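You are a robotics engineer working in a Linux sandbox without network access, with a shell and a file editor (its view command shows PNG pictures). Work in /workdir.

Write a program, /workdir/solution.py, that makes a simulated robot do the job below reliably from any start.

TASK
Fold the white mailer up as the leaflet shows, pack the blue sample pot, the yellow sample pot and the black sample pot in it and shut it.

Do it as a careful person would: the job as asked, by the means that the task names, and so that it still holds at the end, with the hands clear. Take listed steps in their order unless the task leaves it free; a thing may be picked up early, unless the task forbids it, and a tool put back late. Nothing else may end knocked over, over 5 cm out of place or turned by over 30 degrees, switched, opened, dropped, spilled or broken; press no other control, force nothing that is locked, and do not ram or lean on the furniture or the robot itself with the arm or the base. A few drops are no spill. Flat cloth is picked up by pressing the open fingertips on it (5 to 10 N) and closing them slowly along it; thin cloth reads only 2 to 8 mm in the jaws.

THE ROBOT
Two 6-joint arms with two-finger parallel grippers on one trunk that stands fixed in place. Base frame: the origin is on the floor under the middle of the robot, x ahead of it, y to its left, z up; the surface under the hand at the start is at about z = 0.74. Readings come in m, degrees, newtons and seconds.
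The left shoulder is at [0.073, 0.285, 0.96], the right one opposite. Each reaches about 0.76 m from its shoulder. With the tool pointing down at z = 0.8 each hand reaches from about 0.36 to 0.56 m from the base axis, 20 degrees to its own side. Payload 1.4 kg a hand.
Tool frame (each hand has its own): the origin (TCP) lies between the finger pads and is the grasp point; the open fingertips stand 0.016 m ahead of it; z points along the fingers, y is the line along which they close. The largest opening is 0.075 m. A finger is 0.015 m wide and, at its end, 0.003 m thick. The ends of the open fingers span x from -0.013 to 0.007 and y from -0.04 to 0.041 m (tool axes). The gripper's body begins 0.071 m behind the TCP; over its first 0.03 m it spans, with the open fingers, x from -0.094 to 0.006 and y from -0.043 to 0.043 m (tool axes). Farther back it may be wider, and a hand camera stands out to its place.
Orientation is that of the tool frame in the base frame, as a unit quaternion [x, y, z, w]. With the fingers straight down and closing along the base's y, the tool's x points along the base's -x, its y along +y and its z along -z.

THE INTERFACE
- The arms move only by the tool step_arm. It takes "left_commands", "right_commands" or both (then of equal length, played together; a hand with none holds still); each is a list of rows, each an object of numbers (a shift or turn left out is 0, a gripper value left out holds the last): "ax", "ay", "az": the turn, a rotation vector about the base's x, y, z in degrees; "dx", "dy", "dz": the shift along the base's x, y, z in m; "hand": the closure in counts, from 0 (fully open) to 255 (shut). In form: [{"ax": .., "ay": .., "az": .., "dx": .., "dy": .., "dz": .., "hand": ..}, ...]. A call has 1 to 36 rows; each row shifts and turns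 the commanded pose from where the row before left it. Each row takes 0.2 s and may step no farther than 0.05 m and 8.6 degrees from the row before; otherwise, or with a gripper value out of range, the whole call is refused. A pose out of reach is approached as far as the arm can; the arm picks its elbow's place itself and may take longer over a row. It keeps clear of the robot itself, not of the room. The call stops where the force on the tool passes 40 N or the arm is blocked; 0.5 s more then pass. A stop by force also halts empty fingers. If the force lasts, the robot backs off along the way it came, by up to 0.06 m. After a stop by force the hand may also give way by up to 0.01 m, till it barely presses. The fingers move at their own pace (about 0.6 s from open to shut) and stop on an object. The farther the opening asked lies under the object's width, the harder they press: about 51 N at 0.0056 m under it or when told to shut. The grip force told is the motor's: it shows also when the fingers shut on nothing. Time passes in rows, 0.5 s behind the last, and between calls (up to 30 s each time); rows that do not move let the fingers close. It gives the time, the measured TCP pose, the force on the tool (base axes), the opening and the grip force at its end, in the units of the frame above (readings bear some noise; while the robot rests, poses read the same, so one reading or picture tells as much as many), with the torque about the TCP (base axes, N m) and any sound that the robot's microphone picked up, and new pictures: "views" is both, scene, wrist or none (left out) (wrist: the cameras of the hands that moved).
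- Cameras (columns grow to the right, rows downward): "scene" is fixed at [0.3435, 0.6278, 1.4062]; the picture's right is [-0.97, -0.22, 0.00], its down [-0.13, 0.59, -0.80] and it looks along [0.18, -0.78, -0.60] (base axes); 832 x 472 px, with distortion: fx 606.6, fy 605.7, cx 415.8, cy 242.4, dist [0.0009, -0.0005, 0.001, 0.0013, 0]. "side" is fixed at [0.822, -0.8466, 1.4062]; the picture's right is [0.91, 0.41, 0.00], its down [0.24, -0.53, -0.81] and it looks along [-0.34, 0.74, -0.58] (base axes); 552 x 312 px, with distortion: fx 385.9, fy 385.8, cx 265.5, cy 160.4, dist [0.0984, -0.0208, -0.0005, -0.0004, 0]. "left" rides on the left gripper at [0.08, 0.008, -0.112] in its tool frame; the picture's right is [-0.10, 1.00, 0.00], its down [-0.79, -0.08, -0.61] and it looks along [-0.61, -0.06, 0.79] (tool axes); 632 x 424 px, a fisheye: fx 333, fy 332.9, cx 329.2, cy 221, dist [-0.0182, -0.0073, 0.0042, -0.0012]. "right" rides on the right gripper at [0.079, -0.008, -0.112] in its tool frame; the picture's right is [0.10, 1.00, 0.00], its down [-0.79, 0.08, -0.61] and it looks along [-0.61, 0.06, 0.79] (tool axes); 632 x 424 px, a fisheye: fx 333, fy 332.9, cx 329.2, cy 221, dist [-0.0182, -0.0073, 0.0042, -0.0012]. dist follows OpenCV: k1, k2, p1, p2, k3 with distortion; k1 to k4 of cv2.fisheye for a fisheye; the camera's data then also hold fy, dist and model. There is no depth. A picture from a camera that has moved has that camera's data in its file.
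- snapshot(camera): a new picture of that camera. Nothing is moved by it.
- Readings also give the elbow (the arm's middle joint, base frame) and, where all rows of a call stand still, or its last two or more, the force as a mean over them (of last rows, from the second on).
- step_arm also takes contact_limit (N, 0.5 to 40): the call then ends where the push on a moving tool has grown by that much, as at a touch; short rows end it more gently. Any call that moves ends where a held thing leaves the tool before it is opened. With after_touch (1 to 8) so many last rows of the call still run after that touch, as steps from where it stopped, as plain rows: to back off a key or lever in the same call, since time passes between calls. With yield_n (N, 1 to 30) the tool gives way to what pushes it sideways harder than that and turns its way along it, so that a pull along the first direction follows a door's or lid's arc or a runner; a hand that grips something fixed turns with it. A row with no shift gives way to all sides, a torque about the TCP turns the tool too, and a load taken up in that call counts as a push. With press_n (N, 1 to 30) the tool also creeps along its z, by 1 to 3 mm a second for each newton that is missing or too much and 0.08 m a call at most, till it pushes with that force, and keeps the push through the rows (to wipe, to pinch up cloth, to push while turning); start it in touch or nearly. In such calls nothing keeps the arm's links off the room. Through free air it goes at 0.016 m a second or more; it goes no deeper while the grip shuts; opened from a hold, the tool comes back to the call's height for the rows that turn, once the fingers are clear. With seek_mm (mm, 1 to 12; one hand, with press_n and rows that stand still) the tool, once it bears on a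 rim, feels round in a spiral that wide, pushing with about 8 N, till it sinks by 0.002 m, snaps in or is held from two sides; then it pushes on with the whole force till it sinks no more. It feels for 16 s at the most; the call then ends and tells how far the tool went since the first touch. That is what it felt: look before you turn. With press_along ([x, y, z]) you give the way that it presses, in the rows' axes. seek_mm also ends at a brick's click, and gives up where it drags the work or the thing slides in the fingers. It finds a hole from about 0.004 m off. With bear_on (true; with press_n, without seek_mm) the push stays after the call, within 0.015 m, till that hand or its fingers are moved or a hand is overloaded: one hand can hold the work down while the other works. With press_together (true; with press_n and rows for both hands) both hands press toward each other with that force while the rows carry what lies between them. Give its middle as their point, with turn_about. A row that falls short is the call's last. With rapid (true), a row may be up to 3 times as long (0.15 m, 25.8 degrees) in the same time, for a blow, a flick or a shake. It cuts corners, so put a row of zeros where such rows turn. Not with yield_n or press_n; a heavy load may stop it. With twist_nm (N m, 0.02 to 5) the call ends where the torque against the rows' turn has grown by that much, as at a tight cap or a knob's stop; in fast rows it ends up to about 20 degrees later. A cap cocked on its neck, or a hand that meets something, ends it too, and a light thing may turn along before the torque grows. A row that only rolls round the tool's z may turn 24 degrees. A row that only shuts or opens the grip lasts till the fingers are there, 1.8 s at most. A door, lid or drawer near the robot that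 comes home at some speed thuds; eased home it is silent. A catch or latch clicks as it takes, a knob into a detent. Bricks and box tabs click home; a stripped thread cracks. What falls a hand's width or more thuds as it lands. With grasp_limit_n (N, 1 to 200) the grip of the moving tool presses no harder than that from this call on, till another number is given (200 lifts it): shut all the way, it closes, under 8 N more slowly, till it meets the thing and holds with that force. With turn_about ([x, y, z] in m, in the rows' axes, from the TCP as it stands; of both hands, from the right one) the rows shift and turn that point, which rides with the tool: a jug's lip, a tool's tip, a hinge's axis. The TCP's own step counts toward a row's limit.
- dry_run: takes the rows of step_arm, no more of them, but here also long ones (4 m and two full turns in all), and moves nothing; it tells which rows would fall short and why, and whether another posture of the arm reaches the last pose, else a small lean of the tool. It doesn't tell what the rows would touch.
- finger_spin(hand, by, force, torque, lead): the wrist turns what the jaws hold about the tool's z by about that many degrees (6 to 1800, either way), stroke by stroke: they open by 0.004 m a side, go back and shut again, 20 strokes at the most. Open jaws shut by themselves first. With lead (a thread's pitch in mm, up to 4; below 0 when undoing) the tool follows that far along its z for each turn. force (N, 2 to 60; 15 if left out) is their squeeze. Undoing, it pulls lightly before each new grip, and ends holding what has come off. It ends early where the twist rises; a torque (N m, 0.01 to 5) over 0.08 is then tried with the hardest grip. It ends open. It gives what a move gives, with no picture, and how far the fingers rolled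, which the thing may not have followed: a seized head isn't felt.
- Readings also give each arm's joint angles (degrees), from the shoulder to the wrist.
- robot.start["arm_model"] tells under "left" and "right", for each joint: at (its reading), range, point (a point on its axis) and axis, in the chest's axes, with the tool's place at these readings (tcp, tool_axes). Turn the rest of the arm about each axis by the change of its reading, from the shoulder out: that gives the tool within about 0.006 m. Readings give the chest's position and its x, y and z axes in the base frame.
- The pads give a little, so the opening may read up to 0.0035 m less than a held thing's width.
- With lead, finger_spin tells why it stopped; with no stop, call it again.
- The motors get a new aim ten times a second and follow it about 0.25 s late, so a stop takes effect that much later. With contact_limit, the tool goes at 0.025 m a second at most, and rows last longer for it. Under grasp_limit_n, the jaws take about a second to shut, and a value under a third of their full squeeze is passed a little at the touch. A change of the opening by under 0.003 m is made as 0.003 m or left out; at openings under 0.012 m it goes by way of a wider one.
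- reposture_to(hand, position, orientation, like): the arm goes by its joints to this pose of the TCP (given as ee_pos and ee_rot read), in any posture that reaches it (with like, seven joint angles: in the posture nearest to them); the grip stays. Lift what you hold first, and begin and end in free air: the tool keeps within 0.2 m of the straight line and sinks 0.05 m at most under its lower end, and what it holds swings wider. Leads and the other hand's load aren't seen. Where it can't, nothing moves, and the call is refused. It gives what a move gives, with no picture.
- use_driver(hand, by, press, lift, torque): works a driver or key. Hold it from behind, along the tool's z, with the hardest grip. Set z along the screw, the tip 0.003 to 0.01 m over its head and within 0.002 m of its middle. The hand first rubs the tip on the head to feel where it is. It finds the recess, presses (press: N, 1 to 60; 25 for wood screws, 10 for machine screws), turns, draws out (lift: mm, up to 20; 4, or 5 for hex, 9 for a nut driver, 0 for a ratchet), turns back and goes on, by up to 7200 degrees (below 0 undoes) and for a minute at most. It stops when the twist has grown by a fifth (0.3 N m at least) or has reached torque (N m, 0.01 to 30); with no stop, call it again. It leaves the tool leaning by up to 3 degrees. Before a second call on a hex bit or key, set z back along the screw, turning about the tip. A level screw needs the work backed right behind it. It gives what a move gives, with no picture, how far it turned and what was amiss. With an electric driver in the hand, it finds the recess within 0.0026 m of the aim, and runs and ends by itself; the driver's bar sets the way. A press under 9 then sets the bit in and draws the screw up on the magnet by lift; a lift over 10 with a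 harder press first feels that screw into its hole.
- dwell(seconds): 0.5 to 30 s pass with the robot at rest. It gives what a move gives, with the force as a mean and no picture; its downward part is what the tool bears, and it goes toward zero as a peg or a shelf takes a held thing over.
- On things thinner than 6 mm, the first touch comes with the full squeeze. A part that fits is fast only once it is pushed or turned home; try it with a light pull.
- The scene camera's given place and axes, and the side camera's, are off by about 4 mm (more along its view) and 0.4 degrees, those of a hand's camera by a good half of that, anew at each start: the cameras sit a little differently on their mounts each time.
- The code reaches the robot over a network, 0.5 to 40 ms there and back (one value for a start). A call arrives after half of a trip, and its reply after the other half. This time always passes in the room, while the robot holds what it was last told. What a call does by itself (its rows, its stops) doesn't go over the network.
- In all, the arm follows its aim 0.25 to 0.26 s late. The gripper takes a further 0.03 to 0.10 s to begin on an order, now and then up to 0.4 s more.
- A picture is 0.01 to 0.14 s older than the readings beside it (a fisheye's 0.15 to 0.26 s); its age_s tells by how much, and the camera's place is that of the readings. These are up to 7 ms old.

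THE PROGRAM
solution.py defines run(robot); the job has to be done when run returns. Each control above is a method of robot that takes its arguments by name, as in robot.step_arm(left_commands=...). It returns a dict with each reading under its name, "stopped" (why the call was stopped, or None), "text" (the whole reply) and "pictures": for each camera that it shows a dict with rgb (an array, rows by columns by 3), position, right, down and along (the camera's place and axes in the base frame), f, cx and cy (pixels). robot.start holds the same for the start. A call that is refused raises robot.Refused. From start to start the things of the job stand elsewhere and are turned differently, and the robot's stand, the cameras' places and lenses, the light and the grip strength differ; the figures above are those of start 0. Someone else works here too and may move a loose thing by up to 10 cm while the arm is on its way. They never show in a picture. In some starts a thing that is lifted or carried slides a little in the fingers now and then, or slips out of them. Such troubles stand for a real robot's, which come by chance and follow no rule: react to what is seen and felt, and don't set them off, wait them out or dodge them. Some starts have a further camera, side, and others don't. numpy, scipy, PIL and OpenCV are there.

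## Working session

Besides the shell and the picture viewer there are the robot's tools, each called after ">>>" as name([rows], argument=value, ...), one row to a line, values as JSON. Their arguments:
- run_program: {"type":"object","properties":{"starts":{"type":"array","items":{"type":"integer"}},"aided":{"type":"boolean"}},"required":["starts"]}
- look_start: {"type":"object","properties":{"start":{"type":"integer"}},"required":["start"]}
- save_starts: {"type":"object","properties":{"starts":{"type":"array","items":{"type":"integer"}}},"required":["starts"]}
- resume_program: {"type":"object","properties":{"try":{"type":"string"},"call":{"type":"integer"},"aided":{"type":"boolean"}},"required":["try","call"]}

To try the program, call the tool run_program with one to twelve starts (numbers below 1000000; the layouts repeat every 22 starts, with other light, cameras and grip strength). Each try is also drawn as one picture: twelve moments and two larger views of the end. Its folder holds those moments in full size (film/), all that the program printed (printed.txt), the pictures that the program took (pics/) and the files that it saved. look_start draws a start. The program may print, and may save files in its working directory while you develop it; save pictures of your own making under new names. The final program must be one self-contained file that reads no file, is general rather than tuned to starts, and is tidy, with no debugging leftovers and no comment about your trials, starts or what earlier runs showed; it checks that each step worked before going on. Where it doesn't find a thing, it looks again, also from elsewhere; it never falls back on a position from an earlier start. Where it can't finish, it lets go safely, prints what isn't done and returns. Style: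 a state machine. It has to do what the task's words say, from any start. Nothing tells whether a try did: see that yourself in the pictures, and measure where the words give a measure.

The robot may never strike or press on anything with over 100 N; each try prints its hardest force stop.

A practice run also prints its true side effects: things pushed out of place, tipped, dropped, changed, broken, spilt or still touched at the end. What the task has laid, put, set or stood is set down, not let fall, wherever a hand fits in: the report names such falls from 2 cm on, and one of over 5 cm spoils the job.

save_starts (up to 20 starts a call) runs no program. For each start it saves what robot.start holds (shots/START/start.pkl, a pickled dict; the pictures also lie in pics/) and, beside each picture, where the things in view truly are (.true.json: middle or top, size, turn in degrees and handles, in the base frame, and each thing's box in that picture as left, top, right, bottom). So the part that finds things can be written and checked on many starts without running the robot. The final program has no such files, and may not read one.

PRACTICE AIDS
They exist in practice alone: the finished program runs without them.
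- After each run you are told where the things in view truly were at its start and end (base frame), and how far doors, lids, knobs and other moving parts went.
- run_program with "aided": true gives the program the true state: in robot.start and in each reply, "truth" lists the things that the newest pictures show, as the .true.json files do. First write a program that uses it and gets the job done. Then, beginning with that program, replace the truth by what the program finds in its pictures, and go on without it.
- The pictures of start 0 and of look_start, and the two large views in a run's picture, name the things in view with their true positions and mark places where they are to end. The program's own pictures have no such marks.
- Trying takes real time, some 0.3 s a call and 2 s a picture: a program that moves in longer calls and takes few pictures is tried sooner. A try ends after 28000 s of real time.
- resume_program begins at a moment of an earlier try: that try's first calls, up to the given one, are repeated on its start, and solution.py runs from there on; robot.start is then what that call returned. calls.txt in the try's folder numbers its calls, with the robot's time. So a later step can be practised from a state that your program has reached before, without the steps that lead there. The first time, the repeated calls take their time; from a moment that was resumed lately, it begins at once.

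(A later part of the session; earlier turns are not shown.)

```bash
cd /workdir; cat dev/prim.py
```

```text
from lib import *
from mv import *
G=lambda w:255*(1-min(w,75)/75)
def e2(a): return np.array([np.cos(np.radians(a)),np.sin(np.radians(a))])
class Plane:
    "upright plane across a hinge: u outward from o, Z up; lean>0 tips the hand's body outward; side +1 outer finger"
    def __init__(s,B,o,u,head,pitch=0):
        s.B=B; s.o=np.r_[o,0.]; s.u=np.r_[u,0.]; s.ax=np.cross([0,0,1],s.u); s.R0=tool(head,pitch); s.sg=np.sign(s.R0[:,1]@s.u)
    def off(s,side,w): return (-1.5,s.sg*side*w/2,17)
    def at(s,p,lean,side=0,w=0,g=None):
        return s.B.at(*(s.o+s.u*p[0]+[0,0,p[1]]),rv(s.ax*np.radians(lean))@s.R0,s.off(side,w),g)
    def F(s,f): return s.B.R@(s.u*f[0]+[0,0,f[1]])
    def load(s,b,h,p,lean,f,side=0,w=0,g=None): return b.load(h,s.at(p,lean,side,w,g),s.F(f),s.off(side,w))
    def inv(s,pose,side=0,w=0):
        P=s.B.inv(pose,s.off(side,w))-s.o; z=-s.B.R.T@pose[1][:,2]
        return np.array([P@s.u,P[2],P@s.ax,np.degrees(np.arctan2(z@s.u,z[2]))]).round(1)
def width(b,h): return b.r[h+'_gripper_width']*1000
def press(b,h,B,X,Y,R,N=15,g=255,Z=3,top=60):
    H=lambda Z:B.at(X,Y,Z,R,(-1.5,0,17),g)
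    b.one(h,[H(top),H(Z+11)],quiet=True); b.one(h,[H(Z),b.load(h,H(Z),[0,0,-N])],step=.005,quiet=True); return H
def link(phi,beta,r,n=0): return np.array([0,1.5])+63*e2(phi)+6.9*e2(phi+beta/2)+r*e2(phi+beta)+n*e2(phi+beta-90)

M={'left':1,'right':-1}
def ang(B): return np.degrees(np.arctan2(B.R[1,0],B.R[0,0]))
def wrap(a): return (a+180)%360-180
def at(p,R,g=None,off=(-1.5,0,17)): return (np.array(p,float)-R@np.array(off)/1000,R,g)
def azim(h,p): return np.degrees(np.arctan2(p[1]-.285*M[h],p[0]-.07))
def park(b,*hs,g=None):
    b.go(**{h:[([.3,.36*M[h],.9],tool(0),g)] for h in hs or H2},step=.045,turn=8.4,quiet=True)
def now(T,k,d=50): return next((t['now'] for n,t in T.items() if ''.join(w[0] for w in n.split())==k),0) or d
def carry(b,h,p,q,Z=0):
    R=tool(azim(h,p)); R2=tool(azim(h,q)); z=lambda p,Z:np.r_[p[:2],.74+Z/1000]
    b.one(h,[at(z(p,70),R,0),at(z(p,5),R)+(.012,)],quiet=True); b.one(h,[(None,None,255)]*2,grasp_limit_n=20)
    b.one(h,[at(z(p,70),R),at(z(q,70),R2),at(z(q,5+Z),R2)+(.01,)],quiet=True); b.one(h,[(None,None,0)]*2+[at(z(q,70),R2)],grasp_limit_n=200,quiet=True)
SPOTS=np.array([(x,y*m) for m in(1,-1) for x,y in((0,60),(-35,125),(35,125),(0,190),(-92,55),(-92,115),(93,55),(93,115),(150,50),(215,50),(195,105),(268,40))]+[(0,0),(185,0),(93,0)],float)
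def between(B,T,t,c=(55,0,0)):
    c=np.array(c)/1000; p=B.p+B.R@c; p=p+(T.p+T.R@c-p)*t; a=ang(B)+wrap(ang(T)-ang(B))*t; return Box(*(p-rz(a)@c)[:2],a-90)
def slide(b,B,T,edge=.28,N=5):
    ts=np.linspace(0,1,11); Cs=[between(B,T,t) for t in ts]; W=np.array([C.p[:2]+SPOTS@C.R[:2,:2].T/1000 for C in Cs])
    ok={h:(np.linalg.norm(W-[.07,.285*M[h]],axis=2)<.49)&(W[...,0]>edge+.015)&(W[...,1]*M[h]>-.1) for h in H2}
    sep=W[:,:,None,1]-W[:,None,:,1]; good=np.cumprod(ok['left'][:,:,None]&ok['right'][:,None,:]&(sep>.14),0).sum(0)
    i,j=np.unravel_index(np.argmax(good+np.minimum(np.linalg.norm(SPOTS[:,None]-SPOTS[None],axis=2),300)/400),good.shape); n=good[i,j]; print('slide',SPOTS[i],SPOTS[j],n)
    ix={'left':i,'right':j}; w=lambda h,k,Z=0:at(np.r_[W[k,ix[h]],.743+Z/1000],tool(-15*M[h],15),255)
    b.go(**{h:[w(h,0,60),w(h,0,11)] for h in H2},quiet=True)
    b.go(**{h:[w(h,0),b.load(h,w(h,0),[0,0,-N])] for h in H2},step=.005,quiet=True); e0={h:tip(b.pose(h))-tip(w(h,0)) for h in H2}
    b.go(**{h:[b.load(h,w(h,k),[0,0,-N])+(.03,) for k in range(1,n)] for h in H2},quiet=True)
    for k in range(2):
        e={h:(tip(w(h,n-1))+e0[h]-tip(b.pose(h)))*[1,1,0] for h in H2}
        if max(map(np.linalg.norm,e.values()))>.004: b.go(**{h:[(b.aim(h)[0]+e[h],)] for h in H2},step=.008,quiet=True)
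    b.go(**{h:[b.pose(h),w(h,n-1,15),w(h,n-1,70)] for h in H2},step=.02,quiet=True); b.v['B']=Cs[n-1]
def place(b,T):
    for k in range(5):
        B=found(b)
        if abs(wrap(ang(T)-ang(B)))<7 and np.linalg.norm(T.p-B.p)<.018: return B
        slide(b,B,T)
def pinch_up(b,h,pl,L,tos=((18,0),(35,8),(38,12)),N=14,sq=6):
    "pl(pitch) gives the plane"
    P=pl(0); u=max(L+5-75,-8); w=L+5-u
    b.one(h,[P.at((u,60),2,-1,w,G(w)),P.at((u,14),2,-1,w)],quiet=True)
    b.one(h,[P.at((u,3),3,-1,w),P.load(b,h,(u,3),3,(0,-N),-1,w)],step=.005,quiet=True); print('B',P.inv(b.pose(h),-1,w),'A',P.inv(b.pose(h),1,w))
    for k,(to,pitch) in enumerate(tos):
        b.one(h,[(None,None,255)],grasp_limit_n=sq,quiet=True); w=width(b,h); print('w',w,end=' ')
        b.one(h,[pl(pitch*t).load(b,h,(u,3),-to*t,(0,-N),-1,w) for t in(.33,.67,1)],turn=6,quiet=True); w1=width(b,h); print('B',P.inv(b.pose(h),-1,w1),'A',P.inv(b.pose(h),1,w1),w1,end=''); b.angles(h)
        w=min(75,L+6-u)
        if k<len(tos)-1: b.one(h,[pl(pitch).load(b,h,(u,3),-to+5,(0,-N),-1,w,G(w)),pl(pitch/2).load(b,h,(u,3),-to/2,(0,-N),-1,w),P.load(b,h,(u,3),0,(0,-N),-1,w)],quiet=True); b.angles(h)
    b.one(h,[pl(pitch).load(b,h,(u,3),-to+5,(0,-N),-1,75,0),pl(pitch).load(b,h,(u,3),-to+15,(0,-N/2),-1,75),pl(pitch).at((u,8),-to+20,-1,75),pl(pitch).at((u,55),0,-1,75)],grasp_limit_n=200,quiet=True)
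def arc(a,r): return np.array([0,1.5])+r*e2(a)
def other(h): return 'left' if h=='right' else 'right'
def holder(b,h,B,X,Y,N=14,roll=15):
    R=B.R.T@tool(0,10,-M[h]*roll); return lambda Z,F=0:b.load(h,B.at(X,Y,Z,R,(-1.5,0,17),255),[0,0,-F*N])
def take(b,h,P,L,a,pitch,lean=50,w=28):
    "jaws round a flap that stands at a; returns the tips' distance from the hinge"
    d=e2(90-lean); n=e2(180-lean); E=arc(a,L)+1.5*e2(a-90)-2*n; z=4.5+5.5*np.sin(np.radians(pitch))*d[1]; s=min((E[1]-z)/d[1],L-20)
    b.one(h,[P.at(E+22*d+[0,15],lean,1,w,G(w)),P.at(E+12*d,lean,1,w)],quiet=True); b.one(h,[P.at(E-s*d,lean,1,w)],step=.008,quiet=True); print('under',P.inv(b.pose(h),1,w),s)
    r=L-s; b.one(h,[P.at(arc(a+(90-lean-a)*t,L)-s*d+(1-t)*n*x/2,lean,g=G(x)) for t,x in((0,18),(.15,10),(.4,3),(.7,0),(1,0),(1,0))]); return r
def unhold(b,h,H): b.one(h,[b.pose(h),H(20),H(80)],quiet=True); park(b,h)
def stroke(b,h,P,a0,a1,r,lag,N=5):
    b.one(h,[P.load(b,h,arc(a,r),90-a-lag*(a-a0)/(a1-a0),(0,-N)) for a in np.linspace(a0,a1,6)[1:]],turn=5)
def let(b,h,P,a1,r,a):
    b.one(h,[P.at(arc(x,r),90-x) for x in np.linspace(a1,a,4)[1:]]+[P.at(arc(a,r),90-a,g=G(24)),(None,)],quiet=True)
def grip(b,h,N,g=255): b.one(h,[(None,None,g)],grasp_limit_n=N,quiet=True); return width(b,h)
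def pinch(b,h,pl,L,a,to,pitch=0,N=20,sq=(12,7,12),dbg=True,top=45):
    "one pinch from hinge to edge of a flap resting at a, rolled up by to degrees; True if the edge stayed on the pad"
    P=pl(0); E=L*np.cos(np.radians(a)); u=max(E+4-75,-8); w=E+4-u; roll=4 if a<3 else 0
    show=lambda s:dbg and print(s,'B',P.inv(b.pose(h),-1,width(b,h)),'A',P.inv(b.pose(h),1,width(b,h)),width(b,h).__round__(1),end='')
    b.one(h,[P.at((u,top),2,-1,w,G(w)),P.at((u,13),2,-1,w)],quiet=True)
    b.one(h,[P.at((u,3),roll,-1,w),P.load(b,h,(u,3),roll,(0,-N),-1,w)],step=.006,quiet=True); show('down')
    w=grip(b,h,sq[0]); show(' shut'); print(); u=P.inv(b.pose(h),-1,w)[0]
    for (t,turn),S in zip(((15,2.5),(to,5)),sq[1:]):
        b.one(h,[(None,None,255),pl(pitch*t/to).load(b,h,(u,3),-t,(0,-N),-1,w)],turn=turn,grasp_limit_n=S,quiet=True); w=width(b,h); show('   ')
        if dbg: b.angles(h)
        if w<L-7: break
    Q=pl(pitch*t/to)
    b.one(h,[Q.load(b,h,(u,3),-t,(0,-N),-1,w,0),Q.load(b,h,(u,3),-t*.7,(0,-N/2),-1,75),Q.at((u,8),-t*.5,-1,75),P.at((u,25),0,-1,75)],grasp_limit_n=200,quiet=True)
    return w>L-7
def tow(b,h,B,T,X,Y,R,Z=38):
    w=lambda C,Z,g=None:C.at(X,Y,Z,R,(-1.5,0,17),g)
    b.one(h,[w(B,100,G(40)),w(B,Z)+(.015,)],quiet=True); grip(b,h,200)
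    b.one(h,[w(between(B,T,t,(X,Y,0)),Z) for t in np.linspace(0,1,7)[1:]],step=.015,turn=5,quiet=True)
    b.one(h,[(None,None,G(30)),(None,),w(T,100)],quiet=True); b.v['B']=T
def fold(b,h,pl,L,a,to,pitch,rest,hold=0,key='',N=7):
    P=pl(pitch); r=take(b,h,P,L,a,pitch); b.angles(h)
    stroke(b,h,P,40,90,r,5); 
    if to>90: stroke(b,h,pl(pitch+5),90,to,r,(to-90)/5,N); b.angles(h)
    if hold: wait(b,hold)
    let(b,h,P,to,r,rest); b.one(h,[P.at(arc(rest,L+25),90-rest),P.at(arc(rest,L+25)+[0,30],0)],quiet=True); return b.angles(h)
def lift(b,h,pl,L,key,to=36,pitch=10,want=18,dbg=False):
    "pl(B,pitch)"
    a=0
    for k in range(3):
        B=b.v['B']; ok=pinch(b,h,lambda p:pl(B,p),L,a,to,pitch,dbg=dbg); T=b.angles(h); a=sum(now(T,x,.01) for x in key.split()); B=found(b); print(ok)
        if a>=want: return a
def wall(B,h,Z,g=None,Y=62,pitch=30): return B.at(-61.5,Y*M[h],Z,tool(-90*M[h],pitch),(-1.5,0,17),g)
def front_ear(b,h,B,T,to=150,r=36,Z=34):
    o=other(h); m=M[h]
    def w(a,Z,g=None,a2=None):
        p=np.array([-61.5,90*m])+r*e2(m*(90-a)); pitch=np.interp(a,[60,150],[0,25])
        return B.at(*p,Z,tool(m*(90-(a if a2 is None else a2)),pitch),(-1.5,0,17),g)
    b.go(**{h:[w(-10,100,G(40),8)],o:[wall(B,o,100,G(30))]},quiet=True); b.go(**{h:[w(-10,Z,None,8)],o:[wall(B,o,38)]},step=.015,quiet=True)
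    b.go(**{h:[w(8,Z,255),(None,),(None,)],o:[(None,None,255)]})
    b.one(h,[w(a,Z) for a in np.linspace(8,to,12)[1:]]); b.angles('side'); wait(b,8)
    b.one(h,[w(a,Z) for a in np.linspace(to,86,5)[1:]]+[w(86,Z,G(24)),(None,),w(86,100)],quiet=True); b.angles('side'); side_flap(b,h,B); park(b,h)
    b.one(o,[wall(T,o,38)],step=.015,quiet=True); b.one(o,[(None,None,G(30)),(None,),wall(T,o,100)],quiet=True); b.v['B']=T
def back_wall(b,B,first='right',N=16,r=27,d=34):
    def w(h,a,pitch,g=None,out=0,F=0):
        p=np.array([61.5,1.5])+r*e2(a)+d*e2(a+90)+out*e2(90+pitch)
        return b.load(h,B.at(p[0],90*M[h],p[1],tool(0,pitch),(-1.5,0,17),g),[0,0,-F])
    h=first; o=other(h)
    b.one(h,[w(h,0,0,G(35),60),w(h,0,0)+(.015,)],quiet=True); grip(b,h,200)
    b.one(h,[w(h,a,a,F=2) for a in(11,22,33,44)],turn=5); b.angles('side')
    b.one(o,[w(o,44,-3,G(35),70),w(o,44,-3)+(.015,)],quiet=True); grip(b,o,200)
    b.one(h,[(None,None,G(30)),(None,),w(h,44,35,out=60)],quiet=True); park(b,h)
    b.one(o,[w(o,a,p,F=F) for a,p,F in((56,9,3),(68,21,4),(80,33,6),(92,42,N))],turn=5); b.angles('side')
def link2(phi,wt,iw,r,n=1.5): return np.array([0,1.5])+63*e2(phi)+6.9*e2(phi+wt)+r*e2(phi+wt+iw)+n*e2(phi+wt+iw-90)
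def hold_wall(b,h,B,X=25,pitch=42,N=14):
    w=lambda Z,g=None,out=0:B.at(X-out*np.sin(np.radians(pitch)),89.8*M[h],Z+out*np.cos(np.radians(pitch)),tool(0,pitch),(-1.5,0,17),g)
    b.one(h,[w(28,G(35),75),w(28)+(.015,)],quiet=True); grip(b,h,40); b.one(h,[b.load(h,w(28),[0,0,-N])],step=.01,quiet=True); return w

def let_go(b,h):
    p,R=b.pose(h); b.one(h,[(p,R,G(30)),(None,),(p-.075*R[:,2],R)],quiet=True); park(b,h)
def side_flap(b,h,B,X=-35,r=32):
    o=other(h); m=M[h]; P=Plane(B,(X,93.2*m),(0,m),0,10)
    def W(phi,wt,iw,r,lean,N): return P.load(b,h,link2(phi,wt,iw,r,4),lean,N*e2(phi+wt+iw+90))
    def show(): print(P.inv(b.pose(h)),b.force(h),b.force(o),end=''); b.angles('side')
    b.go(**{h:[P.at((150,110),30,-1,0,255),P.at((152,30),50,-1,0),P.at((146,9),50,-1,0)],o:[wall(B,o,38+36)+(.008,)]},quiet=True)
    b.one(h,[P.at((116,8),50,-1,0)],step=.01,quiet=True)
    b.go(**{h:[W(a,0,0,x,50,0) for a,x in((8,42),(14,38),(20,34),(26,r))],o:[wall(B,o,z) for z in(62,50,38)]+[b.load(o,wall(B,o,38),[0,0,-11])]},quiet=True); show()
    b.one(h,[W(*a) for a in((40,5,4,r,50,1),(55,6,5,r,42,1),(72,6,5,r,32,1),(90,7,6,r,22,2))],step=.012,quiet=True); show()
    for a in((90,20,12,r,20,4),(90,40,10,r,20,4),(90,62,9,r,20,3)): b.one(h,[W(*a)],step=.006,quiet=True); show()
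    b.one(h,[W(*a) for a in((85,40,0,r,20,0),(65,30,0,r,30,0),(45,25,0,r,35,0),(25,25,0,r+10,35,0))]+[P.at((185,120),30)],quiet=True); b.one(o,[wall(B,o,38)],quiet=True); show()
def roll(b,h,B,X=-24,pitch=20,look='side',r=35):
    m=M[h]; P=Plane(B,(X,93.2*m),(0,m),0,pitch)
    def show(): w=width(b,h); print(P.inv(b.pose(h),-1,w),P.inv(b.pose(h),1,w)[:2],b.force(h),round(w,1),end=''); b.angles(look)
    def W(phi,wt,iw,r,lean,w,N): return P.load(b,h,link2(phi,wt,iw,r,4 if not w else 1.5),lean,N*e2(phi+wt+iw+90),-1,w,G(w))
    b.one(h,[P.at((185,130),35,-1,0,255),W(28,25,0,r,40,0,0)],quiet=True)
    b.one(h,[W(*a) for a in((45,28,0,r,40,0,0),(65,32,2,r,35,0,0),(88,40,4,r,30,0,1))],step=.012,quiet=True)
    b.one(h,[W(*a) for a in((90,58,8,r,12,40,1.5),(90,88,10,r,0,64,2),(90,95,25,r,0,60,3),(90,95,42,r,0,44,2))],step=.006,turn=4,quiet=True); show()
    b.one(h,[P.load(b,h,(8,z),0,(0,-3),1,w,G(w)) for z,w in((24,40),(7,38))],step=.006,quiet=True); show(); n=b.v.get('clicks',0)
    b.one(h,[P.at((u,z),0,1,w,G(w)) for u,z,w in((4,8,30),(2,9,24),(1.5,10,18),(1.5,10,12),(1.5,10,7))]+[(None,)],step=.006,grasp_limit_n=200); show()
    b.one(h,[P.at((-3.4,14),0,g=G(26)),(None,)],quiet=True); b.one(h,[P.at((-3.4,100),0)],quiet=True); show()
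    seat(b,h,B,look=look)
def seat(b,h,B,X=-20,N=14,pitch=16,look='side'):
    m=M[h]; P=Plane(B,(X,93.2*m),(0,m),0,pitch)
    b.one(h,[P.at((-5,85),0,g=255),(None,),P.at((-5,72),0)],quiet=True); b.one(h,[P.at((-5,66),0),P.load(b,h,(-5,66),0,(0,-N))],step=.005); b.angles(look)
    b.one(h,[P.at((-5,66),0),P.at((-5,100),0)],quiet=True); b.angles(look)
def drag_down(b,h,P,look,S=12,N=22,Z=14):
    grip(b,h,S); b.one(h,[P.load(b,h,(-3.4,Z),0,(0,-N))],step=.006); b.angles(look)
    b.one(h,[P.at((-3.4,10),0)],quiet=True); b.one(h,[P.at((-3.4,14),0,g=G(26)),(None,),P.at((-3.4,100),0)],grasp_limit_n=200,quiet=True); b.angles(look)
def wedge(b,h,B,X=-24,pitch=18,lean=12,w=20,look='side'):
    m=M[h]; P=Plane(B,(X,93.2*m),(0,m),0,pitch); t=np.tan(np.radians(lean))
    at=lambda Z,out=0,g=None:P.at((1.5+(65-Z)*t+out,Z),-lean,1,w,g)
    b.one(h,[at(95,9,G(w)),at(75,7),at(52,3)],quiet=True); n=b.v['clicks']
    for Z in(36,28,22,16,10):
        b.one(h,[at(Z)],step=.003,grasp_limit_n=8); b.angles(look)
    b.one(h,[at(14,0,G(30)),(None,),at(60,4),at(100,10)],grasp_limit_n=200,quiet=True); b.angles(look)

class Lid(Box):
    "the box's frame, turned with the lid from upright down to phi"
    def __init__(s,B,phi): c=np.array([61.5,0,64.5])/1000; Q=ry(phi-90); s.p=B.p+B.R@(c-Q@c); s.R=B.R@Q
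def wingpt(h,th,r,n=0): return np.array([61.5,82*M[h]])+(r*e2(90+th)+n*e2(th))*[1,M[h]]
def wing_grip(L,h,th,r,g=None,s=66,pitch=66): return L.at(*wingpt(h,th,r),64.5+s+max(r-32,0)/np.tan(np.radians(pitch)),tool(-M[h]*(90-th),pitch),(-1.5,0,17),g)
def clamp(L,h,X,Y,w,g=None,s=68,pitch=72):
    "front fingertip at X, Y"
    R=tool(-M[h]*90,pitch); return L.at(X,Y*M[h],64.5+s,R,(-1.5,M[h]*w/2*FS,17),g)
FS=np.sign(tool(-90,72)[:,1]@[-1,0,0])
def pack(b,h,p,B,X,Y):
    R=tool(azim(h,p),15); z=lambda p,Z:np.r_[p[:2],.74+Z/1000]; R2=tool(-90*M[h],15); w=lambda Z,g=None:B.at(X,Y,Z,R2,(-1.5,0,17),g)
    b.one(h,[at(z(p,70),R,0),at(z(p,7),R)+(.012,)],quiet=True); b.one(h,[(None,None,255)]*2,grasp_limit_n=20)
    via=B.at(-30,230*M[h],100,R2,(-1.5,0,17))
    b.one(h,[at(z(p,70),R),via,w(95)],quiet=True); b.one(h,[w(45),w(9.5)+(.008,)]); b.one(h,[(None,None,G(52))]*2+[w(95),via],grasp_limit_n=200,quiet=True)
def hold_lid(b,h,B):
    b.one(h,[clamp(B,h,61.5-15,175,30,G(30),s=90),clamp(B,h,61.5-15,145,30),clamp(B,h,61.5-15,64,30)+(.02,)],quiet=True); grip(b,h,30); print('held',width(b,h))
def crease_wing(b,h,B,to=108,look='side'):
    b.one(h,[wing_grip(B,h,0,100,G(28)),wing_grip(B,h,0,32)+(.02,)],quiet=True); grip(b,h,20)
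    b.one(h,[wing_grip(B,h,a,32) for a in np.linspace(0,to,9)[1:]],turn=6); b.angles(look)
    b.one(h,[wing_grip(B,h,a,32) for a in np.linspace(to,56,4)[1:]]+[wing_grip(B,h,56,32,G(24)),(None,),wing_grip(B,h,56,90)],grasp_limit_n=200,quiet=True); b.angles(look)
def flatten_wing(b,h,B,look='side',r=38):
    def w(th,W,N,n=1.5):
        X,Y=wingpt(h,th,r,n); f=-N*np.r_[e2(th)*[1,M[h]],0]
        return b.load(h,clamp(B,h,X,Y*M[h],W,G(W)),B.R@f)
    b.one(h,[clamp(B,h,35,165,64,G(64)),clamp(B,h,32,120,64)],quiet=True)
    b.one(h,[w(*a) for a in((56,64,0),(72,64,.5),(90,62,1.5),(108,56,2),(125,44,2))],step=.008); b.angles(look)
    b.one(h,[w(140,28,1),w(152,20,0),w(162,14,0),(None,)],step=.006); b.angles(look)
    b.one(h,[w(176,4,0)[:2]+(255,),(None,)],step=.006,grasp_limit_n=10); b.angles(look)
TRAY=dict(fw=90,bw=90,lfe=90,rfe=90,lbe=90,rbe=90,low=90,row=90,lwt=90,rwt=90,liw=90,riw=90)
def leave_lid(b,h,L,w=16):
    b.one(h,[clamp(L,h,63-w,44,w,G(w)),(None,),clamp(L,h,63-w,110,w)+(.015,),clamp(L,h,63-w,150,w,s=85,pitch=55)],grasp_limit_n=200,quiet=True)
def carried(b,h,rel):
    "the frame that rides with the hand"
    p,R=b.pose(h); F=Box(0,0,0); F.R=R@rel[1]; F.p=p+R@rel[0]; return F
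def riding(b,h,F):
    p,R=b.pose(h); return R.T@(F.p-p),R.T@F.R
def placed(rel,F): R=F.R@rel[1].T; return F.p-R@rel[0],R
def tuckpt(th,r,n=4): return np.array([61.5,184])+r*e2(90+th)+n*e2(th)
def tuck(b,B,rel,look='side',r=34,Y=-15,to=122):
    bias=np.zeros(3)
    def show():
        L=carried(b,'right',rel); p=L.inv(b.pose('left'),(-1.5,0,17)); d=p[::2]-[61.5,184]; R=B.R.T@L.R
        print('tip',p,'th',round(np.degrees(np.arctan2(-d[0],d[1])+np.arcsin(3/np.linalg.norm(d)))),'r',np.linalg.norm(d).round(),'phi',round(90+np.degrees(np.arctan2(R[0,2],R[2,2]))),end=''); b.angles(look)
    def spot(L,th,r,n): X,Z=tuckpt(th,r,n); return L.p+L.R@np.array([X,Y,Z])/1000
    def both(phi,th,pitch,N,r=r,n=3):
        L=Lid(B,phi); P=spot(L,th,r,n); F=-N*L.R@np.array([e2(th)[0],0,e2(th)[1]])
        w=placed(rel,L); Fh=-(F@B.R[:,0])*B.R[:,0]
        return b.load('left',at(P+bias,B.R@tool(0,pitch),255),F),b.load('right',w,Fh,w[1].T@(P-w[0])*1000)
    def go(*a,fix=True):
        W=[both(*x) for x in a]; b.go(left=[w[0] for w in W],right=[w[1] for w in W],step=.012,quiet=True); show()
        if fix: e=spot(carried(b,'right',rel),a[-1][1],r,3)-tip(b.pose('left')); bias[:]+=e-(e@B.R[:,1])*B.R[:,1]
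    b.one('left',[B.at(-70,140,170,tool(0,15),(-1.5,0,17),255),both(33,40,15,0,r,30)[0],both(33,40,15,0)[0]],quiet=True)
    go((33,60,20,1.5),(33,80,30,3),(33,100,40,4.5))
    go((33,to,50,5)); go((33,to,50,5))
    go((27,to,50,5),(21,to-4,50,5),fix=False); bias[:]=0
    go((20,100,50,1),(20,95,50,0,r-5,18),fix=False)
def shut(b,B,rel,look='side',s=98,N=8,hold=15):
    B=b.v['B']=under(carried(b,'right',rel)); print(B.p,ang(B)); h='left'; w=lambda phi,n=0,g=None:at(Lid(B,phi).at(63+n,0,64.5+s,np.eye(3),(0,0,0))[0],B.R@tool(0,15),g)
    b.go(left=[B.at(-75,0,125,tool(0,30),(-1.5,0,17)),w(20,15),w(20,2)+(.006,)]); b.angles(look)
    leave_lid(b,'right',carried(b,'right',rel),15); b.angles(look)
    b.one(h,[b.load(h,w(p),[0,0,-2]) for p in(15,10,5)],step=.005); b.angles(look)
    b.one(h,[b.load(h,w(0),[0,0,-N])],step=.005); b.angles(look); wait(b,hold)
    b.one(h,[w(0),w(0,20),w(0,70)],step=.01); b.angles(look); wait(b,10); b.angles(look,'scene')
def under(L):
    "the box below a lid frame"
    a=np.degrees(np.arctan2(L.R[1,1],L.R[0,1]))-90; c=L.p+L.R@[.0615,0,.0645]-rz(a)@[.0615,0,0]; return Box(c[0],c[1],a-90)
def wedge_pose(L,h,th,r=28,s=82,pitch=78,W=None,n=1.5):
    X,Y=wingpt(h,th,r,n); W=W or 63-X; return clamp(L,h,X,Y*M[h],W,G(W),s,pitch)
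def squeeze_wing(b,h,B,look='side',to=150):
    def w(th,r,W,N): return b.load(h,wedge_pose(B,h,th,r,W=W),B.R@(-N*np.r_[e2(th)*[1,M[h]],0]))
    b.one(h,[clamp(B,h,37,150,60,G(60),85,66),clamp(B,h,35,118,60,None,82,78)],quiet=True)
    b.one(h,[w(*a) for a in((56,33,60,0),(72,33,60,.5),(90,32,56,2),(108,31,50,2.5),(125,30,38,2.5),(138,29,None,1),(to,28,None,0))]+[(None,)],step=.008); b.angles(look)
def hold_at(B,h,phi,lim=40,tilt=0,to=150,lead=0):
    w=wedge_pose(Lid(B,phi),h,to); R=wedge_pose(Lid(B,max(phi-lead,lim)),h,to)[1]; R=rv(Lid(B,phi).R[:,2]*np.radians(tilt*M[h]))@R
    return at(tip(w),R)
```

```bash
cd /workdir; cat dev/fake.py dev/v.py dev/plan.py dev/shape.py dev/mont.py; ls runs | tail -50; cat solution.py
```

```text
"offline reach check of solution.py: fake.py START"
import sys; sys.path.insert(0,'/workdir/dev')
from lib import *
from shape import *
BODY=[boxv((-.2,.13),(-.42,.42),(.82,.92))]
import lib, json, glob, runpy, box
class Fake:
    Refused=ValueError
    def __init__(s,i):
        s.start=pickle.load(open(f'/workdir/shots/{i}/start.pkl','rb')); T={}
        for f in glob.glob(f'/workdir/shots/{i}/pics/*.true.json'):
            for t in json.load(open(f))['things']: T[t['name']]=t
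        s.start['truth']=list(T.values()); s.r=dict(s.start); s.k={h:Kin(s.start,h) for h in('left','right')}; s.n=0; s.low=99
    def sync(s,b):
        for h in s.k:
            p,R=b.cmd[h]; s.r[h+'_ee_pos']=p; s.r[h+'_ee_rot']=Rot.from_matrix(R).as_quat(); s.r[h+'_joint angles']=np.insert(np.degrees(s.k[h].ik(p,R)[0]),2,0)
    def step_arm(s,**kw):
        s.n+=1; r=s.r=dict(s.r,stopped=None,text=''); bad={}; hit={}
        P={h:[np.array(r[h+'_ee_pos']),Rot.from_quat(r[h+'_ee_rot']).as_matrix(),np.radians(np.array(r[h+'_joint angles'])[J])] for h in s.k}
        n=max(len(kw.get(h+'_commands',[])) for h in s.k)
        def low(k,v,lim,*a):
            if v<lim and v<bad.get(k,(99,))[0]: bad[k]=(round(v),)+a
        for i in range(n):
            for h in s.k:
                rows=kw.get(h+'_commands')
                if not rows: continue
                row=rows[i]; p,R,q=P[h]; p=p+[row.get(k,0) for k in('dx','dy','dz')]; R=rv(np.radians([row.get(k,0) for k in('ax','ay','az')]))@R
                if 'hand' in row: r[h+'_gripper_width']=.075*(1-row['hand']/255)
                q,e,m=s.k[h].ik(p,R,q); P[h]=[p,R,q]; low('reach '+h,m-e*1000,3,i,np.degrees(q).round(),p.round(3))
            if i%2==(n-1)%2:
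                S={h:arm(s.k[h],P[h][2],r[h+'_gripper_width'],h) for h in s.k}
                for h in S: low('body '+h,dist(S[h][:13],BODY,.02)[0]*1000,10,i)
                v=s.b.v
                if v.get('A') is not None:
                    for k,Pn in box.panels(v['A'],v['B']).items():
                        for h in S:
                            if h+'_commands' in kw:
                                d=dist(S[h],[Pn],.004)
                                if d[1] is not None: hit.setdefault(h[0]+':'+k,[i,set()])[1].add(d[1])
                d=dist(*S.values(),.02); low('hh',d[0]*1000,10,i,d[1:])
        for h in s.k:
            p,R,q=P[h]; r[h+'_ee_pos']=p; r[h+'_ee_rot']=Rot.from_matrix(R).as_quat(); r[h+'_joint angles']=np.insert(np.degrees(q),2,0)
        if hit: print(f'#{s.n}/{n}',*[f'{k}@{v[0]}{sorted(v[1])}' for k,v in hit.items()],file=sys.stderr)
        if bad: print(f'#{s.n}/{n}',bad,file=sys.stderr)
        return r
    def snapshot(s,camera): s.n+=1; return s.start
    def dwell(s,seconds): s.n+=1; return s.r
os.makedirs('/tmp/fake',exist_ok=True); os.chdir('/tmp/fake')
F=Fake(int(sys.argv[1])); init=Bot.__init__
def init2(s,robot,resume=None):
    init(s,robot,resume); F.n=s.n; F.b=s; F.sync(s); s.r=F.r
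Bot.__init__=init2
runpy.run_path('/workdir/solution.py')['run'](F)
L=open('log.txt').read()
print('calls',F.n,L[L.index('Traceback'):] if 'Traceback' in L else 'ok')
#!/usr/bin/env python3
"view: v.py [run] cam:n ... -> dev/m1.png"
import sys,glob,pickle; sys.path.insert(0,'/workdir/dev')
from mont import *
import argparse
a=argparse.ArgumentParser(); a.add_argument('-r',default=''); a.add_argument('-c',type=int,default=3); a.add_argument('-w',type=int,default=500); a.add_argument('-s',default=''); a.add_argument('-k',default=''); a.add_argument('-z',type=float,default=.2);a.add_argument('-q',action='store_true'); a=a.parse_args()
run=sorted(glob.glob(f'/workdir/runs/{a.r}*'))[-1]; print(run)
if not a.q: print(open(run+'/log.txt').read())
S=pickle.load(open(run+'/shots.pkl','rb'))
if a.k: S=[s for s in S if s['cam'] in a.k.split(',')]
if a.s: S=eval('S['+a.s+']') if ':' in a.s else [s for s in S if s['n'] in eval('['+a.s+']')]
from lib import project
ims=[]
for s in S:
    im=s['pic']['rgb'][...,::-1].copy()
    if s['cam'] in('scene','side') and a.z:
        c=[t['centre'] for t in (s.get('truth') or []) if t['name']=='white mailer']; c=np.array(c[0] if c else s.get('centre',[.4,0,.74]))+[0,0,.05]
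        q=project(s['pic'],c); r=a.z*s['pic']['f']/np.linalg.norm(c-s['pic']['position'])
        k=a.w/(2*r); im=cv2.warpAffine(im,np.array([[k,0,a.w/2-k*q[0]],[0,k,a.w*.375-k*q[1]]]),(a.w,int(a.w*.75)),flags=cv2.INTER_CUBIC)
    ims.append(im)
import os
if not ims and os.path.exists('/workdir/dev/m1.png'): os.remove('/workdir/dev/m1.png')
if ims: mont(ims,'/workdir/dev/m1.png',min(a.c,len(ims)),a.w,[f"{s['n']} {s['cam']}" for s in S])
import sys; sys.path.insert(0,'/workdir/dev')
from shape import *
from box import *
import itertools
st=pickle.load(open('/workdir/shots/4/start.pkl','rb')); K={h:Kin(st,h) for h in H2}
B=Box(.432,0,-90)
BODY=[boxv((-.2,.13),(-.42,.42),(.82,.92))]
def body(h,way,w=0):
    "pieces, joint margin"
    q,e,m=K[h].ik(*way[:2]); return arm(K[h],q,w/1000,h),(m if e<1e-4 else -e*1000)
def fin(R,w,side):
    "offset of the pad tip of the finger that lies toward side (box axes)"
    return (-3,np.sign(R[:,1]@side)*w/2,16)
def report(L=None,R=None,A=None,skip=(),B=B):
    out=[];S={}
    for h,x in zip(H2,(L,R)):
        if x is None: continue
        S[h],m=body(h,*x); o=f'{h[0]}: j{m:.0f} body{dist(S[h][:13],BODY)[0]*1000:.0f} tab{min(p[:,2].min() for p in S[h][8:])*1000-740:.0f}'
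        if A is not None:
            d={k:dist(S[h],[P],.012) for k,P in panels(A,B).items() if k not in skip}; o+=' '+' '.join(f'{k}:{v[0]*1000:.0f}/{v[1]}' for k,v in d.items() if v[1] is not None)
        out.append(o)
    if len(S)==2: d=dist(*S.values()); out.append(f'hh{d[0]*1000:.0f} {d[1:]}')
    return ' | '.join(out)
def draw(L=None,R=None,A={},eye=(-.6,-.3,.5),size=420,span=.5,B=B,c=None):
    e=np.array(eye,float); e/=np.linalg.norm(e); r=np.cross([0,0,1],e) if abs(e[2])<.999 else np.array([0,-1.,0]); r/=np.linalg.norm(r); u=np.cross(e,r); c=B.p+[0,0,.06] if c is None else c
    items=[(P,(235,235,235) if k!='base' else (200,220,235)) for k,P in panels(A,B).items()]
    for h,x,col in zip(H2,(L,R),((220,140,90),(90,140,230))):
        if x is not None: items+=[(P,col) for P in body(h,*x)[0][:15]]
    im=np.full((size,size,3),(90,130,90),np.uint8); zb=np.full((size,size),-9.); yy,xx=np.mgrid[:size,:size]; k=size/span
    for P,col in items:
        Q=np.c_[(P-c)@r*k+size/2,size/2-(P-c)@u*k,(P-c)@e*k]; H=ConvexHull(Q,qhull_options='QJ')
        for s,eq in zip(H.simplices,H.equations):
            if eq[2]<=1e-3: continue
            m=np.zeros((size,size),np.uint8); cv2.fillConvexPoly(m,(Q[s,:2]*16).astype(np.int32),1,8,4); i=np.nonzero(m)
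            z=np.clip(-(eq[0]*i[1]+eq[1]*i[0]+eq[3])/eq[2],Q[s,2].min(),Q[s,2].max())/k; ok=z>zb[i]; i=(i[0][ok],i[1][ok]); zb[i]=z[ok]; im[i]=np.array(col)*(.62+.38*(eq[:3]@[.35,-.6,.72]))
    return im
def show(ims,c=4):
    ims=list(ims)+[0*ims[0]]*(-len(ims)%c); cv2.imwrite('/workdir/dev/m2.png',np.vstack([np.hstack(ims[i:i+c]) for i in range(0,len(ims),c)]))
"convex pieces of the arm, for offline planning"
import numpy as np
from scipy.spatial import ConvexHull, cKDTree
from lib import *
def boxv(x,y,z): return np.array([(a,b,c) for a in x for b in y for c in z],float)
def cyl(a,b,r,n=12):
    a,b=np.array(a,float),np.array(b,float); d=(b-a)/np.linalg.norm(b-a); u=np.cross(d,[.3,.5,.8]); u/=np.linalg.norm(u); v=np.cross(d,u)
    t=np.arange(n)*2*np.pi/n; ring=r*(np.outer(np.cos(t),u)+np.outer(np.sin(t),v)); return np.vstack([a+ring,b+ring])
SEC=[(17,-7,4,2.5),(-8,-27,5,6.5),(-40,-55,6,20),(-50,-72,6,24),(-58,-94,6,24),(-70,-94,6,24)]
def hand(w,side):
    out=[]
    for s in(1,-1):
        S=[boxv((x0,x1),(s*w*500,s*(w*500+t)),(z,)) for z,x0,x1,t in SEC]
        out+=[np.vstack(S[:2]),np.vstack(S[1:3]),np.vstack(S[2:4]),np.vstack(S[3:])]
    cy=8 if side=='left' else -8
    out+=[boxv((-94,6),(-43,43),(-100,-70)),cyl((-42.6,0,-100),(-42.6,0,-200),29),boxv((-15,80),(-5,5),(-126,-116)),boxv((-12,12),(-12,12),(-12,12))@ry(-38).T+(89,cy,-121)]
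    return [o/1000 for o in out]
def arm(K,q,w,side):
    p,R,P,A=K.fk(q,True); out=[o@R.T+p for o in hand(w,side)]
    c=p+R@[-.0426,0,-.168]; d=P[4]-c; d=A[4]*np.sign(d@A[4])
    out+=[cyl(c+d*.035,c+d*.098,.033),cyl(P[3]-A[3]*.036,P[3]+A[3]*.036,.034),cyl(P[3],c+d*.02,.025)]
    f=P[3]-P[2]; f/=np.linalg.norm(f); up=np.cross(A[2],f); up*=np.sign(up[2])
    out+=[cyl(P[2]+up*.058,P[3],.032),cyl(P[1],P[2],.036),cyl(P[2]-A[2]*.045,P[2]+A[2]*.045,.045)]
    return out
def gjk(A,B):
    "distance of two convex vertex sets (Frank-Wolfe with exact simplex solve)"
    from scipy.optimize import nnls
    v=A.mean(0)-B.mean(0); W=[]
    for it in range(25):
        w=A[np.argmin(A@v)]-B[np.argmax(B@v)]
        if W and v@v-v@w<1e-8: break
        W.append(w); M=np.array(W); l,_=nnls(np.vstack([M.T,np.ones(len(W))]),np.array([0,0,0,1.])); l/=l.sum(); v=l@M; W=[x for x,k in zip(W,l) if k>0]
        if v@v<1e-10: return 0.
    return np.linalg.norm(v)
def dist(As,Bs,far=.06):
    ca=np.array([a.mean(0) for a in As]); cb=np.array([a.mean(0) for a in Bs]); ra=np.array([np.linalg.norm(a-c,axis=1).max() for a,c in zip(As,ca)]); rb=np.array([np.linalg.norm(a-c,axis=1).max() for a,c in zip(Bs,cb)])
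    L=np.linalg.norm(ca[:,None]-cb[None],axis=-1)-ra[:,None]-rb[None]; best=(far,None,None)
    for k in np.argsort(L.ravel()):
        i,j=divmod(k,len(Bs))
        if L[i,j]>best[0]: break
        d=gjk(As[i],Bs[j])
        if d<best[0]: best=(d,int(i),int(j))
        if d==0: break
    return best
import sys, cv2, numpy as np
def mont(files, out, cols, w=None, labels=None):
    ims=[cv2.imread(f) if isinstance(f,str) else f for f in files]
    h0,w0=ims[0].shape[:2]
    w=w or w0; h=int(h0*w/w0)
    rows=(len(ims)+cols-1)//cols
    M=np.zeros((rows*h,cols*w,3),np.uint8)
    for i,im in enumerate(ims):
        if im is None: continue
        s=min(w/im.shape[1],h/im.shape[0])
        im=cv2.resize(im,(int(im.shape[1]*s),int(im.shape[0]*s)),interpolation=cv2.INTER_AREA if s<1 else cv2.INTER_CUBIC)
        if labels: cv2.putText(im,str(labels[i]),(4,16),0,0.5,(0,255,255),1,cv2.LINE_AA)
        M[i//cols*h:i//cols*h+im.shape[0],i%cols*w:i%cols*w+im.shape[1]]=im
    cv2.imwrite(out,M)
030_start4
031_start4
032_start4
033_start4
034_start4
035_start4
036_start4
037_start4
038_start4
039_start4
040_start4
041_start4
042_start4
043_start4
044_start4
045_start4
046_start4
047_start4
048_start4
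049_start4
050_start4
051_start4
052_start4
053_start4
054_start4
055_start4
056_start4
057_start4
058_start4
059_start4
060_start4
061_start4
062_start4
063_start4
064_start4
065_start4
066_start4
067_start4
068_start4
069_start4
070_start4
071_start4
072_start4
073_start4
074_start4
075_start4
076_start4
077_start4
078_start4
079_start4
import sys; sys.path.insert(0,'/workdir/dev')
from prim import *
def run(robot): main(robot,job,resume=('075_start4',394))
def job(b):
    B=b.v['B']; h='right'; b.v['A']=None
    squeeze_wing(b,'left',B)
    b.one(h,[clamp(B,h,61.5-14,64,28,G(28)),(None,),clamp(B,h,61.5-14,160,28)],grasp_limit_n=200,quiet=True)
    crease_wing(b,h,B); squeeze_wing(b,h,B); T=Box(.43,.0,-90)
    b.go(**{h:[b.load(h,hold_at(between(B,T,t,(0,0,0)),h,90),[0,0,-1]) for t in(.5,1)] for h in H2},step=.012); b.angles('side'); B=b.v['B']=T
    for ps in((80,70),(60,50),(42,34)):
        b.go(**{h:[b.load(h,hold_at(B,h,p,lead=6),Lid(B,p).R@[-1,0,-1]) for p in ps] for h in H2},turn=4); b.angles('side')
```

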